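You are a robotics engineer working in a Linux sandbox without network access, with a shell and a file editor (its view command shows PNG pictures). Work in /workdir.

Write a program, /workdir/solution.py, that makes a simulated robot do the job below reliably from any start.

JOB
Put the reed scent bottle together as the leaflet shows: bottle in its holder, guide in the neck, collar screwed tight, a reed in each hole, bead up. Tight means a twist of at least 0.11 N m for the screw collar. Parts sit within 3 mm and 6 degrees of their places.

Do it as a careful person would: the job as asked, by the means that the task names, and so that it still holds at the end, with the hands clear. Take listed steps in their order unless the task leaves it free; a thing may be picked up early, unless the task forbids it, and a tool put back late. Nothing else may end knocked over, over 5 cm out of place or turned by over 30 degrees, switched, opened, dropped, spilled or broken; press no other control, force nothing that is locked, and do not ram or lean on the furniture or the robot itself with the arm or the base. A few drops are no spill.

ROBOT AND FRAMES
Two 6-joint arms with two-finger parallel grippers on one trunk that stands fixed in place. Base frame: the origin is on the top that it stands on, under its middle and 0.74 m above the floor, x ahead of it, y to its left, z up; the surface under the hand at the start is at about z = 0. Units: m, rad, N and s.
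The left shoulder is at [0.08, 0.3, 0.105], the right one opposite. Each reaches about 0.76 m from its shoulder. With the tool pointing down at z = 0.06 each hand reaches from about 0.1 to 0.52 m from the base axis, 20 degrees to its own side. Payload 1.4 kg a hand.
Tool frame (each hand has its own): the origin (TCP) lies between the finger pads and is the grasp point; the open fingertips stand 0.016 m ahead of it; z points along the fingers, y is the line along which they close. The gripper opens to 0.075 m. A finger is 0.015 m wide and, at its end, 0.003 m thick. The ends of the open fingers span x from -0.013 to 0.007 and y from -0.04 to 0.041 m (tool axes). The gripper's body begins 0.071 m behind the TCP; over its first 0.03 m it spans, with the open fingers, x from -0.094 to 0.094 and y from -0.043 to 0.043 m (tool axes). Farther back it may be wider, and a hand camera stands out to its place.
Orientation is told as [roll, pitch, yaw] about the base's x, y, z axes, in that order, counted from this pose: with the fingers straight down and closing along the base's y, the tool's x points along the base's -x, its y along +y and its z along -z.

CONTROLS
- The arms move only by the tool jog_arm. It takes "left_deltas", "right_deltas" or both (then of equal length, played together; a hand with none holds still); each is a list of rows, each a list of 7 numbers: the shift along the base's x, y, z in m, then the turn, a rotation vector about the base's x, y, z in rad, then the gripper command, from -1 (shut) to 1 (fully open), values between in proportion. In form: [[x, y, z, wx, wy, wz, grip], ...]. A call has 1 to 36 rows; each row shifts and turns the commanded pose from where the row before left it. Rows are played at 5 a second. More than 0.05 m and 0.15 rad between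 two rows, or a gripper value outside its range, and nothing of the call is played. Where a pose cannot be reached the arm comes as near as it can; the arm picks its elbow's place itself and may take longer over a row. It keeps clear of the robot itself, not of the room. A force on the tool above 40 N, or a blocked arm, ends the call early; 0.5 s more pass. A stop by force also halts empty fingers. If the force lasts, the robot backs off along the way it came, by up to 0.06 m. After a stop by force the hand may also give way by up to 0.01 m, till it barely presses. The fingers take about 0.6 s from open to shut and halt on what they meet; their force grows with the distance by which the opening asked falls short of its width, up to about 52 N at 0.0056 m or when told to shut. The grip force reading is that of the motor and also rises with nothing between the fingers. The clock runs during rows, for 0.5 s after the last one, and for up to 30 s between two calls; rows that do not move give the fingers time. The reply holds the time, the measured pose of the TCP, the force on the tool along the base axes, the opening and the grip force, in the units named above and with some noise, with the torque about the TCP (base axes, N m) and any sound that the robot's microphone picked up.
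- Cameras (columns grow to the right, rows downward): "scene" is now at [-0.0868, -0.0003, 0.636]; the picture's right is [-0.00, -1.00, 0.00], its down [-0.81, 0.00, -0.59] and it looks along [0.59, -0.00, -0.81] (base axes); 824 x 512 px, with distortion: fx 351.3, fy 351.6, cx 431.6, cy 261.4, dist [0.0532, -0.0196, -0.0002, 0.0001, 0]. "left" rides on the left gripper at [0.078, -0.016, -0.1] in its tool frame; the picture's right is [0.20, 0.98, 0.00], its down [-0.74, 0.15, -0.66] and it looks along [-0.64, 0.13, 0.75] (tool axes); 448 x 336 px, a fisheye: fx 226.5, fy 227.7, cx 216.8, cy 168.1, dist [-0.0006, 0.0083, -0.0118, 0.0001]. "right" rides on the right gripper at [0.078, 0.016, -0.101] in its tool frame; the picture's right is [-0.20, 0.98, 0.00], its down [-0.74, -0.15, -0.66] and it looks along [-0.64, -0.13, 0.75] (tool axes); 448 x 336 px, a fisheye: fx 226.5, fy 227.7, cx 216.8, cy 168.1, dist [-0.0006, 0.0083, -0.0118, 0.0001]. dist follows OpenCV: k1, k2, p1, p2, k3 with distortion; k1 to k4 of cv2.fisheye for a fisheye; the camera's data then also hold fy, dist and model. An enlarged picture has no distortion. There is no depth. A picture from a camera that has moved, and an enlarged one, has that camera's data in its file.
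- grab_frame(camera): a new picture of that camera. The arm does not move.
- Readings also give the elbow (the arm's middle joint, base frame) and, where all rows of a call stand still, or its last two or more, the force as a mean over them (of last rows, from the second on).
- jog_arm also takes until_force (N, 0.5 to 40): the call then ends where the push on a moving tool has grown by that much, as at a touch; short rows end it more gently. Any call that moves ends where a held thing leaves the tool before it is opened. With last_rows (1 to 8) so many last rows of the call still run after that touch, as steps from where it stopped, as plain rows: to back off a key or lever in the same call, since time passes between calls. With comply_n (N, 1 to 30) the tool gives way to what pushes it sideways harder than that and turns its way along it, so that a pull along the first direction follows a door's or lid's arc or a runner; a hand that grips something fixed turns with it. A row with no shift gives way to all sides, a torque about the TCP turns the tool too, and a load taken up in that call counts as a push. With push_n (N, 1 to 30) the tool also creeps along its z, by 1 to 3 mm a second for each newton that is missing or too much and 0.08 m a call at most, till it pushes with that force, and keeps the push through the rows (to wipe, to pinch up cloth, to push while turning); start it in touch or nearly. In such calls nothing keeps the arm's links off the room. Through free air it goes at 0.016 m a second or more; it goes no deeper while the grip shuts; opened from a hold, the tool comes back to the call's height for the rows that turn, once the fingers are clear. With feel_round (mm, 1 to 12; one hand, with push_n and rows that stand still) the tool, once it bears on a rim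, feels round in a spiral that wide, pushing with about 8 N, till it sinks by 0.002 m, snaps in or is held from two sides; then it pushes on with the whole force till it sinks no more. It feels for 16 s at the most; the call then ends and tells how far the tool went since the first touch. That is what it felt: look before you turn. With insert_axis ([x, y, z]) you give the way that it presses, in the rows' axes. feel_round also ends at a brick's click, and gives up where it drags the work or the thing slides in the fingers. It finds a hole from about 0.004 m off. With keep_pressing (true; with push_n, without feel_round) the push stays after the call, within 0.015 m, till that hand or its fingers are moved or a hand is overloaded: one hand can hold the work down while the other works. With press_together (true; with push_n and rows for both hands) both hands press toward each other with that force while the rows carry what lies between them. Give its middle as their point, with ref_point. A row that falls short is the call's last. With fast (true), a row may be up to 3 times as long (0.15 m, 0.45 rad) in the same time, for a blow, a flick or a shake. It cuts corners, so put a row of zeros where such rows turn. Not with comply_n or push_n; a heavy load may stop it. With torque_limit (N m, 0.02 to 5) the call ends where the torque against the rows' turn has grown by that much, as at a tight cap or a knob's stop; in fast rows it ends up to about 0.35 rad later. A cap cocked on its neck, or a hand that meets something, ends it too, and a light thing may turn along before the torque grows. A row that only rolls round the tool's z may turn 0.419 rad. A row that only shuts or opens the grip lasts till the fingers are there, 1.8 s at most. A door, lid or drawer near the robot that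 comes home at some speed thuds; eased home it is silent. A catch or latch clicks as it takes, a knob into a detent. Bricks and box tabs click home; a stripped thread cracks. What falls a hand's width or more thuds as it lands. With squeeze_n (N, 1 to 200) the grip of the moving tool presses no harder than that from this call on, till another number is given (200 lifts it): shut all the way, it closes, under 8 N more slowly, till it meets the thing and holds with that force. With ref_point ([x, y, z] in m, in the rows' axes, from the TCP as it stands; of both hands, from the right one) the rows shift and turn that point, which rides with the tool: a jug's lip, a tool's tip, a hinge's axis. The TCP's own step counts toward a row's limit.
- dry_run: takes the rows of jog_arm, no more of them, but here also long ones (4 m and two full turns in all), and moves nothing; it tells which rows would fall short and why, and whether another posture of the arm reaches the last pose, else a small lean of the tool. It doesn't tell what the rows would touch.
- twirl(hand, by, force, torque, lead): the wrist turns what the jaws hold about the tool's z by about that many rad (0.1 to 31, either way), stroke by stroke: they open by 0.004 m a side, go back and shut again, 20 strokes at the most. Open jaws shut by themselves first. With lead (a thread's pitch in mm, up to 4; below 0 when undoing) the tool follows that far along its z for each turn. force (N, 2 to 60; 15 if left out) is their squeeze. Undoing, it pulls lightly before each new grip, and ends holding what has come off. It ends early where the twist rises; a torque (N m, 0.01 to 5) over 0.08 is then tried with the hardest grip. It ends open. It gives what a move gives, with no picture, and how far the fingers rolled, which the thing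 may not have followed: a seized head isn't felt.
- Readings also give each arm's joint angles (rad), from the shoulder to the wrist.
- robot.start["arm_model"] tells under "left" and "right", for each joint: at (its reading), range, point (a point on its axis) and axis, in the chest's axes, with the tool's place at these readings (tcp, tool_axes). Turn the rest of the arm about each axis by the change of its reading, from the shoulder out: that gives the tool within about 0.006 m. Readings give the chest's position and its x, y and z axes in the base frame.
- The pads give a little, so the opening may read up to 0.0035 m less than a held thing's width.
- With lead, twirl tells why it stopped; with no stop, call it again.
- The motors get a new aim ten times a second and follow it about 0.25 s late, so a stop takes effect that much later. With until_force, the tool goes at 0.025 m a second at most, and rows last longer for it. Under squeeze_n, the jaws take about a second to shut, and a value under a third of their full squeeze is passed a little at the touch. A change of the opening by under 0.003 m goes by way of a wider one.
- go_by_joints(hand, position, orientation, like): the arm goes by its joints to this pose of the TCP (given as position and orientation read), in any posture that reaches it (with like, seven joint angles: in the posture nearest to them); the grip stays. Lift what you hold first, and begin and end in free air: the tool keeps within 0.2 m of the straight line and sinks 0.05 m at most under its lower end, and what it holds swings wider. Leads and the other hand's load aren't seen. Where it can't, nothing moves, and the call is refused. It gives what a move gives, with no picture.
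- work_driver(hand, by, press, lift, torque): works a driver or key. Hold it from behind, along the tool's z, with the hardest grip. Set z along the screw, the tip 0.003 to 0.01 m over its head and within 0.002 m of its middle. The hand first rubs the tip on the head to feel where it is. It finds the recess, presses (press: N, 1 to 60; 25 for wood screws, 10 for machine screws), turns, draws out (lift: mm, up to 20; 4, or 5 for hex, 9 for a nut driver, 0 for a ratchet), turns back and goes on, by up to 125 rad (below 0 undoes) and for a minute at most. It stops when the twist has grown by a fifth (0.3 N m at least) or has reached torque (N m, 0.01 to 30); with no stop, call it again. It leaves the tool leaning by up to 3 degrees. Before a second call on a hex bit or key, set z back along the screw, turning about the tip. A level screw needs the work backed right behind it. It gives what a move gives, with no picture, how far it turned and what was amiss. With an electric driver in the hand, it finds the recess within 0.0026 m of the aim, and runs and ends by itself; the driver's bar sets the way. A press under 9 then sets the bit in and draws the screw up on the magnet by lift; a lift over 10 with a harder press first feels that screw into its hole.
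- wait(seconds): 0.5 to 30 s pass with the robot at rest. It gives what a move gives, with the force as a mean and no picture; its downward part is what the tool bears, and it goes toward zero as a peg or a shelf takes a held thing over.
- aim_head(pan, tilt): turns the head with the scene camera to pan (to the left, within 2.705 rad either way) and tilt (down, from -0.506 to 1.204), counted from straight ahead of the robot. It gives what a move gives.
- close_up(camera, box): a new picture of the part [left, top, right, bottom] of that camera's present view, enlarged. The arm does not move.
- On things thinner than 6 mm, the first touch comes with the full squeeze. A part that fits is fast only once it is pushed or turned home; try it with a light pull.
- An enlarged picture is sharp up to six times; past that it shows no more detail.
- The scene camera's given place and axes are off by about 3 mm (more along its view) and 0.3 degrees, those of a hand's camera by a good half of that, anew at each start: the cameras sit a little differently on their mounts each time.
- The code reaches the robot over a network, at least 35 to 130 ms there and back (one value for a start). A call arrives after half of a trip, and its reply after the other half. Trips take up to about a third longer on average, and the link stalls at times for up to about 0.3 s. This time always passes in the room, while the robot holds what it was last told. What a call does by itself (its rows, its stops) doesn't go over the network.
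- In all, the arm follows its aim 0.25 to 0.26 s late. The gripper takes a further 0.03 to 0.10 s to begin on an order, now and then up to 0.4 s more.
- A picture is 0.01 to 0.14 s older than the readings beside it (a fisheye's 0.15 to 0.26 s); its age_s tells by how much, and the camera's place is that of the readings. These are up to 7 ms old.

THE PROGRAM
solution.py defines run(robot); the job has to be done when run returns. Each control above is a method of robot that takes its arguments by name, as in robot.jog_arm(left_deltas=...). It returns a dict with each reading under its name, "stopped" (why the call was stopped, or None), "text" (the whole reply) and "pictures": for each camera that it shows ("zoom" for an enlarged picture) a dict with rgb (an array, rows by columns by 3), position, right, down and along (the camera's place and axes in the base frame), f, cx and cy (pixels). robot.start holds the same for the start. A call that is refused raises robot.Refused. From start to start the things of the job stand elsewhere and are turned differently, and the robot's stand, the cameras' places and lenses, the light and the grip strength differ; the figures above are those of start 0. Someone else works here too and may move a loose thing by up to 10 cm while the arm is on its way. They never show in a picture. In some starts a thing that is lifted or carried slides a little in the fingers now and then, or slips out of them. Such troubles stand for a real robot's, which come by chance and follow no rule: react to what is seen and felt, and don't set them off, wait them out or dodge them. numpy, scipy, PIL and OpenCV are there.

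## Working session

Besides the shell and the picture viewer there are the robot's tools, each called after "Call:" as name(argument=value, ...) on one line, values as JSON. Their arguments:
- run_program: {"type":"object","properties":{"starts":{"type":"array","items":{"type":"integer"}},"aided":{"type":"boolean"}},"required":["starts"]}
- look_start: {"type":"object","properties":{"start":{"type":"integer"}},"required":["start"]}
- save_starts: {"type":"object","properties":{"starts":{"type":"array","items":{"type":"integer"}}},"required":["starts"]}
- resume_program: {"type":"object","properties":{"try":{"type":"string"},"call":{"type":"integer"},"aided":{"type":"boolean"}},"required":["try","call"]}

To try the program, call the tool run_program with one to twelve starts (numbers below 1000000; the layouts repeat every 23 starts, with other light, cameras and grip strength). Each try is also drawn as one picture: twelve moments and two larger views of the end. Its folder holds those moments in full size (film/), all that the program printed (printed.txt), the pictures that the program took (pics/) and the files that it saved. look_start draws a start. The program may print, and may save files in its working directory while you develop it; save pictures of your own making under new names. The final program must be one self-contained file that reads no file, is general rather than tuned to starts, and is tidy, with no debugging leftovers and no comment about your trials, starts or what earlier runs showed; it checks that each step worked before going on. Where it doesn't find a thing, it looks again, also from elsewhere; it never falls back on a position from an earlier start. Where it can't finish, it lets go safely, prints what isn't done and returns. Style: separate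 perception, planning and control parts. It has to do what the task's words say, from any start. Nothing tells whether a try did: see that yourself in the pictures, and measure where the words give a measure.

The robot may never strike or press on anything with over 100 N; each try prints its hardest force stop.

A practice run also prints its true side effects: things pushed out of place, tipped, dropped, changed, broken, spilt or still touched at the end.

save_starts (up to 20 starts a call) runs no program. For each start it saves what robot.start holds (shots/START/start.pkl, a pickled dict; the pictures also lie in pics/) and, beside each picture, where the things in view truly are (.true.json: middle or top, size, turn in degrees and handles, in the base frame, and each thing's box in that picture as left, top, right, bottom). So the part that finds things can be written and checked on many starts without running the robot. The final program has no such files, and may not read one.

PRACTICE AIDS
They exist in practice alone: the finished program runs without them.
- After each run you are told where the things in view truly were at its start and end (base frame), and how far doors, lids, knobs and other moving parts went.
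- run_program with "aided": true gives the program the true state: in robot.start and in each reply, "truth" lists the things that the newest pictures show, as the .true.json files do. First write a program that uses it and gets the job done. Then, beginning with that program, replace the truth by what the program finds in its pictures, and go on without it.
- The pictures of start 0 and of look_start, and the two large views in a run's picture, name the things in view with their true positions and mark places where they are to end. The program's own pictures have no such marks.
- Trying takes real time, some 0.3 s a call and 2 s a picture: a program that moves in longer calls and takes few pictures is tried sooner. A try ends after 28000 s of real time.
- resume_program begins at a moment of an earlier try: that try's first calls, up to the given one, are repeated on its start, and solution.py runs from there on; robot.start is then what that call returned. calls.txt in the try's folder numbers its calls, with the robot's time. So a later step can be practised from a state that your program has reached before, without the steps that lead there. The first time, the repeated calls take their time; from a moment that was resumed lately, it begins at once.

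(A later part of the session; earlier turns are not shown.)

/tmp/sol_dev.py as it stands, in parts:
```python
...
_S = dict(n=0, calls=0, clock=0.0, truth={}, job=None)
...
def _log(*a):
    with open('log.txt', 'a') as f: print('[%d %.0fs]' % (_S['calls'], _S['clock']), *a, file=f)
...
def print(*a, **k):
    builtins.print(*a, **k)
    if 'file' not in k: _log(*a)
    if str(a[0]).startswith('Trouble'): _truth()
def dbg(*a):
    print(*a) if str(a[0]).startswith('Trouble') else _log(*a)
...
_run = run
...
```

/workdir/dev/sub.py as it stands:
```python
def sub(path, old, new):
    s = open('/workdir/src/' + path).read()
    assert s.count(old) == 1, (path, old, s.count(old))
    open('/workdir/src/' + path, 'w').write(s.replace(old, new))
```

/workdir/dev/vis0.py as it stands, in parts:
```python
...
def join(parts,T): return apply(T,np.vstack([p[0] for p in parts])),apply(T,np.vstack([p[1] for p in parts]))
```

Call:
run_program(starts=[300,301,302,303,304,305,306,307,308,309,310,311], aided=false)

```text
start 300: the program ran to its end; ended at 610 s after 311 calls; force stops 0; side effects: none; picture: runs/038_start300/film.png
truly, at the start (base frame, m): diffuser bottle middle [0.231, 0.047, 0.044], turned -166.0 degrees; reed guide middle [0.144, -0.116, 0.011], turned 161.0 degrees; diffuser reed middle [0.213, -0.319, 0.089], turned -55.0 degrees; diffuser reed middle [0.233, -0.347, 0.089], turned -55.0 degrees; diffuser reed middle [0.252, -0.375, 0.089], turned -55.0 degrees; diffuser reed middle [0.272, -0.403, 0.089], turned -55.0 degrees; diffuser reed middle [0.291, -0.431, 0.089], turned -55.0 degrees; screw collar middle [0.24, 0.18, 0.01], turned 15.0 degrees; reed rack middle [0.253, -0.373, 0.022], turned -55.0 degrees;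 leaflet middle [0.516, -0.096, 0.133], turned -81.0 degrees
truly, at the end (base frame, m): diffuser bottle middle [0.3, -0.18, 0.056], turned 88.0 degrees; reed guide middle [0.3, -0.18, 0.102], turned 124.0 degrees; diffuser reed middle [0.301, -0.169, 0.098], turned 15.0 degrees; diffuser reed middle [0.291, -0.177, 0.099], turned 14.0 degrees; diffuser reed middle [0.31, -0.177, 0.099], turned 14.0 degrees; diffuser reed middle [0.306, -0.189, 0.099], turned 25.0 degrees; diffuser reed middle [0.294, -0.189, 0.099], turned 1.0 degrees; screw collar middle [0.3, -0.18, 0.098], turned -31.0 degrees; reed rack middle [0.253, -0.374, 0.022], turned -55.0 degrees; bottle holder middle [0.3, -0.18, 0.016], turned -90.0 degrees
Done: the reed scent bottle is put together.

start 301: the program ran to its end; ended at 661 s after 324 calls; force stops 0; side effects: none; picture: runs/038_start301/film.png
truly, at the start (base frame, m): diffuser bottle middle [0.084, -0.116, 0.044], turned -43.0 degrees; reed guide middle [0.25, 0.068, 0.011], turned 178.0 degrees; diffuser reed middle [0.328, -0.302, 0.089], turned -88.0 degrees; diffuser reed middle [0.332, -0.337, 0.089], turned -54.0 degrees; diffuser reed middle [0.33, -0.37, 0.089], turned -88.0 degrees; diffuser reed middle [0.331, -0.404, 0.089], turned -88.0 degrees; diffuser reed middle [0.332, -0.438, 0.089], turned -88.0 degrees; screw collar middle [0.179, 0.137, 0.01], turned 29.0 degrees; reed rack middle [0.332, -0.369, 0.022], turned -88.0 degrees; leaflet middle [0.497, -0.175, 0.133], turned -89.0 degrees; bottle holder middle [0.2, -0.18, 0.016], turned -90.0 degrees
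truly, at the end (base frame, m): diffuser bottle middle [0.2, -0.18, 0.056], turned -92.0 degrees; reed guide middle [0.2, -0.181, 0.102], turned 147.0 degrees; diffuser reed middle [0.19, -0.181, 0.099], turned -46.0 degrees; diffuser reed middle [0.197, -0.191, 0.099], turned 10.0 degrees; diffuser reed middle [0.196, -0.171, 0.099], turned -19.0 degrees; diffuser reed middle [0.209, -0.186, 0.099], turned 26.0 degrees; diffuser reed middle [0.208, -0.174, 0.099], turned -6.0 degrees; screw collar middle [0.2, -0.18, 0.098], turned -46.0 degrees; reed rack middle [0.332, -0.369, 0.022], turned -88.0 degrees
Trouble: the right camera does not show the collar where it was.
Done: the reed scent bottle is put together.

start 302: the simulator could not run this start; take another

start 303: the simulator could not run this start; take another

start 304: the program ran to its end; ended at 652 s after 321 calls; force stops 0; side effects: none; picture: runs/038_start304/film.png
truly, at the start (base frame, m): diffuser bottle middle [0.263, 0.083, 0.044], turned -85.0 degrees; reed guide middle [0.359, -0.024, 0.011], turned 50.0 degrees; diffuser reed middle [0.341, -0.311, 0.089], turned -97.0 degrees; diffuser reed middle [0.336, -0.345, 0.089], turned -97.0 degrees; diffuser reed middle [0.332, -0.378, 0.089], turned -97.0 degrees; diffuser reed middle [0.328, -0.412, 0.089], turned -97.0 degrees; diffuser reed middle [0.324, -0.446, 0.089], turned -97.0 degrees; screw collar middle [0.035, -0.134, 0.01], turned -171.0 degrees; reed rack middle [0.334, -0.378, 0.022], turned -97.0 degrees; bottle holder middle [0.3, -0.18, 0.016], turned -90.0 degrees
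truly, at the end (base frame, m): diffuser bottle middle [0.3, -0.18, 0.056], turned 178.0 degrees; reed guide middle [0.301, -0.18, 0.102], turned 41.0 degrees; diffuser reed middle [0.311, -0.179, 0.099], turned -71.0 degrees; diffuser reed middle [0.305, -0.189, 0.099], turned -62.0 degrees; diffuser reed middle [0.292, -0.187, 0.099], turned -53.0 degrees; diffuser reed middle [0.303, -0.17, 0.099], turned -20.0 degrees; diffuser reed middle [0.291, -0.175, 0.099], turned -101.0 degrees; screw collar middle [0.3, -0.18, 0.098], turned -164.0 degrees; reed rack middle [0.34, -0.385, 0.022], turned -135.0 degrees; leaflet middle [0.515, -0.247, 0.133], turned -86.0 degrees
Trouble: the fingers did not close on the reed as they should.
Done: the reed scent bottle is put together.

start 305: the program ran to its end; ended at 634 s after 317 calls; force stops 0; side effects: none; picture: runs/038_start305/film.png
truly, at the start (base frame, m): diffuser bottle middle [0.363, 0.27, 0.044], turned -159.0 degrees; reed guide middle [0.205, -0.091, 0.011], turned -79.0 degrees; diffuser reed middle [0.387, -0.194, 0.089], turned -119.0 degrees; diffuser reed middle [0.371, -0.224, 0.089], turned -119.0 degrees; diffuser reed middle [0.354, -0.254, 0.089], turned -119.0 degrees; diffuser reed middle [0.338, -0.286, 0.089], turned -95.0 degrees; diffuser reed middle [0.321, -0.313, 0.089], turned -119.0 degrees; screw collar middle [0.473, 0.006, 0.01], turned -35.0 degrees; reed rack middle [0.356, -0.254, 0.022], turned -119.0 degrees; bottle holder middle [0.35, -0.08, 0.016], turned -90.0 degrees; leaflet middle [0.631, -0.056, 0.133], turned -86.0 degrees
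truly, at the end (base frame, m): diffuser bottle middle [0.35, -0.08, 0.056], turned 88.0 degrees; reed guide middle [0.351, -0.08, 0.102], turned -117.0 degrees; diffuser reed middle [0.343, -0.073, 0.098], turned -92.0 degrees; diffuser reed middle [0.356, -0.07, 0.099], turned -137.0 degrees; diffuser reed middle [0.341, -0.085, 0.099], turned -133.0 degrees; diffuser reed middle [0.361, -0.082, 0.099], turned -103.0 degrees; diffuser reed middle [0.352, -0.09, 0.099], turned -122.0 degrees; screw collar middle [0.35, -0.08, 0.098], turned -22.0 degrees; reed rack middle [0.356, -0.254, 0.022], turned -119.0 degrees
Done: the reed scent bottle is put together.

start 306: the program ran to its end; ended at 698 s after 351 calls; force stops 0; side effects: none; picture: runs/038_start306/film.png
truly, at the start (base frame, m): diffuser bottle middle [0.161, -0.237, 0.044], turned 109.0 degrees; reed guide middle [0.249, -0.048, 0.011], turned 60.0 degrees; diffuser reed middle [0.358, -0.336, 0.089], turned -55.0 degrees; diffuser reed middle [0.377, -0.364, 0.089], turned -55.0 degrees; diffuser reed middle [0.396, -0.392, 0.089], turned -55.0 degrees; diffuser reed middle [0.416, -0.42, 0.089], turned -55.0 degrees; diffuser reed middle [0.435, -0.448, 0.089], turned -55.0 degrees; screw collar middle [0.289, 0.138, 0.01], turned -20.0 degrees; reed rack middle [0.397, -0.39, 0.022], turned -55.0 degrees; bottle holder middle [0.35, -0.18, 0.016], turned -90.0 degrees
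truly, at the end (base frame, m): diffuser bottle middle [0.35, -0.18, 0.056], turned 88.0 degrees; reed guide middle [0.35, -0.179, 0.102], turned 28.0 degrees; diffuser reed middle [0.341, -0.185, 0.099], turned 17.0 degrees; diffuser reed middle [0.352, -0.19, 0.099], turned 7.0 degrees; diffuser reed middle [0.343, -0.172, 0.099], turned 25.0 degrees; diffuser reed middle [0.36, -0.181, 0.099], turned 13.0 degrees; diffuser reed middle [0.354, -0.17, 0.099], turned -22.0 degrees; screw collar middle [0.35, -0.18, 0.098], turned -62.0 degrees; reed rack middle [0.397, -0.391, 0.022], turned -55.0 degrees
Trouble: the right arm fell short of its goal.
Done: the reed scent bottle is put together.

start 307: the program ran to its end; ended at 655 s after 309 calls; force stops 0; side effects: none; picture: runs/038_start307/film.png
truly, at the start (base frame, m): diffuser bottle middle [0.201, -0.2, 0.044], turned -12.0 degrees; reed guide middle [0.283, 0.093, 0.011], turned -124.0 degrees; diffuser reed middle [0.384, -0.238, 0.089], turned -88.0 degrees; diffuser reed middle [0.384, -0.273, 0.089], turned -82.0 degrees; diffuser reed middle [0.389, -0.307, 0.089], turned -82.0 degrees; diffuser reed middle [0.393, -0.34, 0.089], turned -82.0 degrees; diffuser reed middle [0.398, -0.374, 0.089], turned -82.0 degrees; screw collar middle [0.39, 0.111, 0.01], turned 149.0 degrees; reed rack middle [0.391, -0.306, 0.022], turned -82.0 degrees; bottle holder middle [0.35, -0.13, 0.016], turned -90.0 degrees
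truly, at the end (base frame, m): diffuser bottle middle [0.35, -0.13, 0.056], turned -92.0 degrees; reed guide middle [0.351, -0.13, 0.102], turned -179.0 degrees; diffuser reed middle [0.342, -0.124, 0.098], turned -72.0 degrees; diffuser reed middle [0.342, -0.137, 0.099], turned -56.0 degrees; diffuser reed middle [0.354, -0.14, 0.098], turned -49.0 degrees; diffuser reed middle [0.361, -0.13, 0.099], turned 12.0 degrees; diffuser reed middle [0.353, -0.12, 0.098], turned -38.0 degrees; screw collar middle [0.35, -0.13, 0.098], turned 126.0 degrees; reed rack middle [0.391, -0.306, 0.022], turned -82.0 degrees
Done: the reed scent bottle is put together.

start 308: the program ran to its end; ended at 674 s after 327 calls; force stops 0; side effects: none; picture: runs/038_start308/film.png
truly, at the start (base frame, m): diffuser bottle middle [0.211, 0.35, 0.044], turned 8.0 degrees; reed guide middle [0.168, -0.023, 0.011], turned -3.0 degrees; diffuser reed middle [0.321, -0.067, 0.089], turned -119.0 degrees; diffuser reed middle [0.304, -0.097, 0.089], turned -119.0 degrees; diffuser reed middle [0.288, -0.126, 0.089], turned -119.0 degrees; diffuser reed middle [0.271, -0.156, 0.089], turned -119.0 degrees; diffuser reed middle [0.254, -0.186, 0.089], turned -119.0 degrees; screw collar middle [0.171, 0.164, 0.01], turned 146.0 degrees; reed rack middle [0.289, -0.127, 0.022], turned -119.0 degrees; bottle holder middle [0.3, 0.07, 0.016], turned -90.0 degrees; leaflet middle [0.504, 0.009, 0.133], turned -92.0 degrees
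truly, at the end (base frame, m): diffuser bottle middle [0.3, 0.07, 0.056], turned 178.0 degrees; reed guide middle [0.3, 0.07, 0.102], turned 25.0 degrees; diffuser reed middle [0.311, 0.068, 0.099], turned -105.0 degrees; diffuser reed middle [0.305, 0.08, 0.099], turned -116.0 degrees; diffuser reed middle [0.293, 0.078, 0.099], turned -112.0 degrees; diffuser reed middle [0.301, 0.06, 0.099], turned -125.0 degrees; diffuser reed middle [0.29, 0.066, 0.099], turned -120.0 degrees; screw collar middle [0.3, 0.07, 0.098], turned 136.0 degrees
Done: the reed scent bottle is put together.

start 309: the program ran to its end; ended at 673 s after 326 calls; force stops 0; side effects: none; picture: runs/038_start309/film.png
truly, at the start (base frame, m): diffuser bottle middle [0.23, 0.114, 0.044], turned 131.0 degrees; reed guide middle [0.363, -0.123, 0.011], turned 19.0 degrees; diffuser reed middle [0.215, -0.381, 0.089], turned -102.0 degrees; diffuser reed middle [0.207, -0.414, 0.089], turned -102.0 degrees; diffuser reed middle [0.2, -0.447, 0.089], turned -102.0 degrees; diffuser reed middle [0.193, -0.48, 0.089], turned -102.0 degrees; diffuser reed middle [0.186, -0.514, 0.089], turned -102.0 degrees; screw collar middle [0.199, -0.119, 0.01], turned -21.0 degrees; bottle holder middle [0.3, -0.23, 0.016], turned -90.0 degrees; leaflet middle [0.556, -0.347, 0.133], turned -89.0 degrees; reed rack middle [0.202, -0.447, 0.022], turned -102.0 degrees
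truly, at the end (base frame, m): diffuser bottle middle [0.3, -0.23, 0.056], turned 88.0 degrees; reed guide middle [0.3, -0.23, 0.102], turned -5.0 degrees; diffuser reed middle [0.29, -0.229, 0.099], turned -57.0 degrees; diffuser reed middle [0.308, -0.237, 0.099], turned -20.0 degrees; diffuser reed middle [0.309, -0.225, 0.099], turned -25.0 degrees; diffuser reed middle [0.298, -0.22, 0.099], turned 7.0 degrees; diffuser reed middle [0.296, -0.24, 0.099], turned 17.0 degrees; screw collar middle [0.3, -0.23, 0.098], turned -61.0 degrees; reed rack middle [0.202, -0.447, 0.022], turned -102.0 degrees; bottle holder middle [0.3, -0.23, 0.016], turned -90.0 degrees; leaflet middle [0.556, -0.347, 0.133], turned -89.0 degrees
Done: the reed scent bottle is put together.

start 310: the program ran to its end; ended at 610 s after 300 calls; force stops 0; side effects: none; picture: runs/038_start310/film.png
truly, at the start (base frame, m): diffuser bottle middle [0.28, -0.034, 0.044], turned 47.0 degrees; reed guide middle [0.374, -0.094, 0.011], turned 83.0 degrees; diffuser reed middle [0.303, -0.344, 0.089], turned -109.0 degrees; diffuser reed middle [0.292, -0.376, 0.089], turned -109.0 degrees; diffuser reed middle [0.281, -0.408, 0.089], turned -109.0 degrees; diffuser reed middle [0.27, -0.44, 0.089], turned -109.0 degrees; diffuser reed middle [0.259, -0.473, 0.089], turned -109.0 degrees; screw collar middle [0.177, -0.132, 0.01], turned -169.0 degrees; reed rack middle [0.282, -0.408, 0.022], turned -109.0 degrees; bottle holder middle [0.35, -0.23, 0.016], turned -90.0 degrees
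truly, at the end (base frame, m): diffuser bottle middle [0.35, -0.23, 0.056], turned -1.0 degrees; reed guide middle [0.351, -0.23, 0.102], turned 61.0 degrees; diffuser reed middle [0.34, -0.228, 0.099], turned -85.0 degrees; diffuser reed middle [0.346, -0.239, 0.099], turned -77.0 degrees; diffuser reed middle [0.358, -0.238, 0.099], turned -68.0 degrees; diffuser reed middle [0.349, -0.22, 0.099], turned -61.0 degrees; diffuser reed middle [0.36, -0.226, 0.099], turned -60.0 degrees; screw collar middle [0.35, -0.23, 0.098], turned 147.0 degrees; reed rack middle [0.282, -0.408, 0.022], turned -109.0 degrees; bottle holder middle [0.35, -0.23, 0.016], turned -90.0 degrees
Done: the reed scent bottle is put together.

start 311: the program ran to its end; ended at 757 s after 366 calls; force stops 0; side effects: none; picture: runs/038_start311/film.png
truly, at the start (base frame, m): diffuser bottle middle [0.11, -0.122, 0.044], turned 168.0 degrees; reed guide middle [0.169, 0.027, 0.011], turned 147.0 degrees; diffuser reed middle [0.273, -0.363, 0.089], turned -121.0 degrees; diffuser reed middle [0.256, -0.392, 0.089], turned -121.0 degrees; diffuser reed middle [0.238, -0.421, 0.089], turned -121.0 degrees; diffuser reed middle [0.221, -0.45, 0.089], turned -121.0 degrees; diffuser reed middle [0.203, -0.479, 0.089], turned -121.0 degrees; screw collar middle [0.342, -0.017, 0.01], turned -175.0 degrees; reed rack middle [0.24, -0.421, 0.022], turned -121.0 degrees
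truly, at the end (base frame, m): diffuser bottle middle [0.3, -0.18, 0.056], turned 87.0 degrees; reed guide middle [0.3, -0.18, 0.102], turned 97.0 degrees; diffuser reed middle [0.302, -0.19, 0.099], turned -78.0 degrees; diffuser reed middle [0.311, -0.182, 0.099], turned -70.0 degrees; diffuser reed middle [0.29, -0.184, 0.099], turned -60.0 degrees; diffuser reed middle [0.293, -0.173, 0.099], turned -51.0 degrees; diffuser reed middle [0.306, -0.171, 0.099], turned -28.0 degrees; screw collar middle [0.3, -0.18, 0.098], turned 172.0 degrees; reed rack middle [0.24, -0.421, 0.022], turned -121.0 degrees; bottle holder middle [0.3, -0.18, 0.016], turned -91.0 degrees
Trouble: the right camera does not show the collar where it was.
Done: the reed scent bottle is put together.
```

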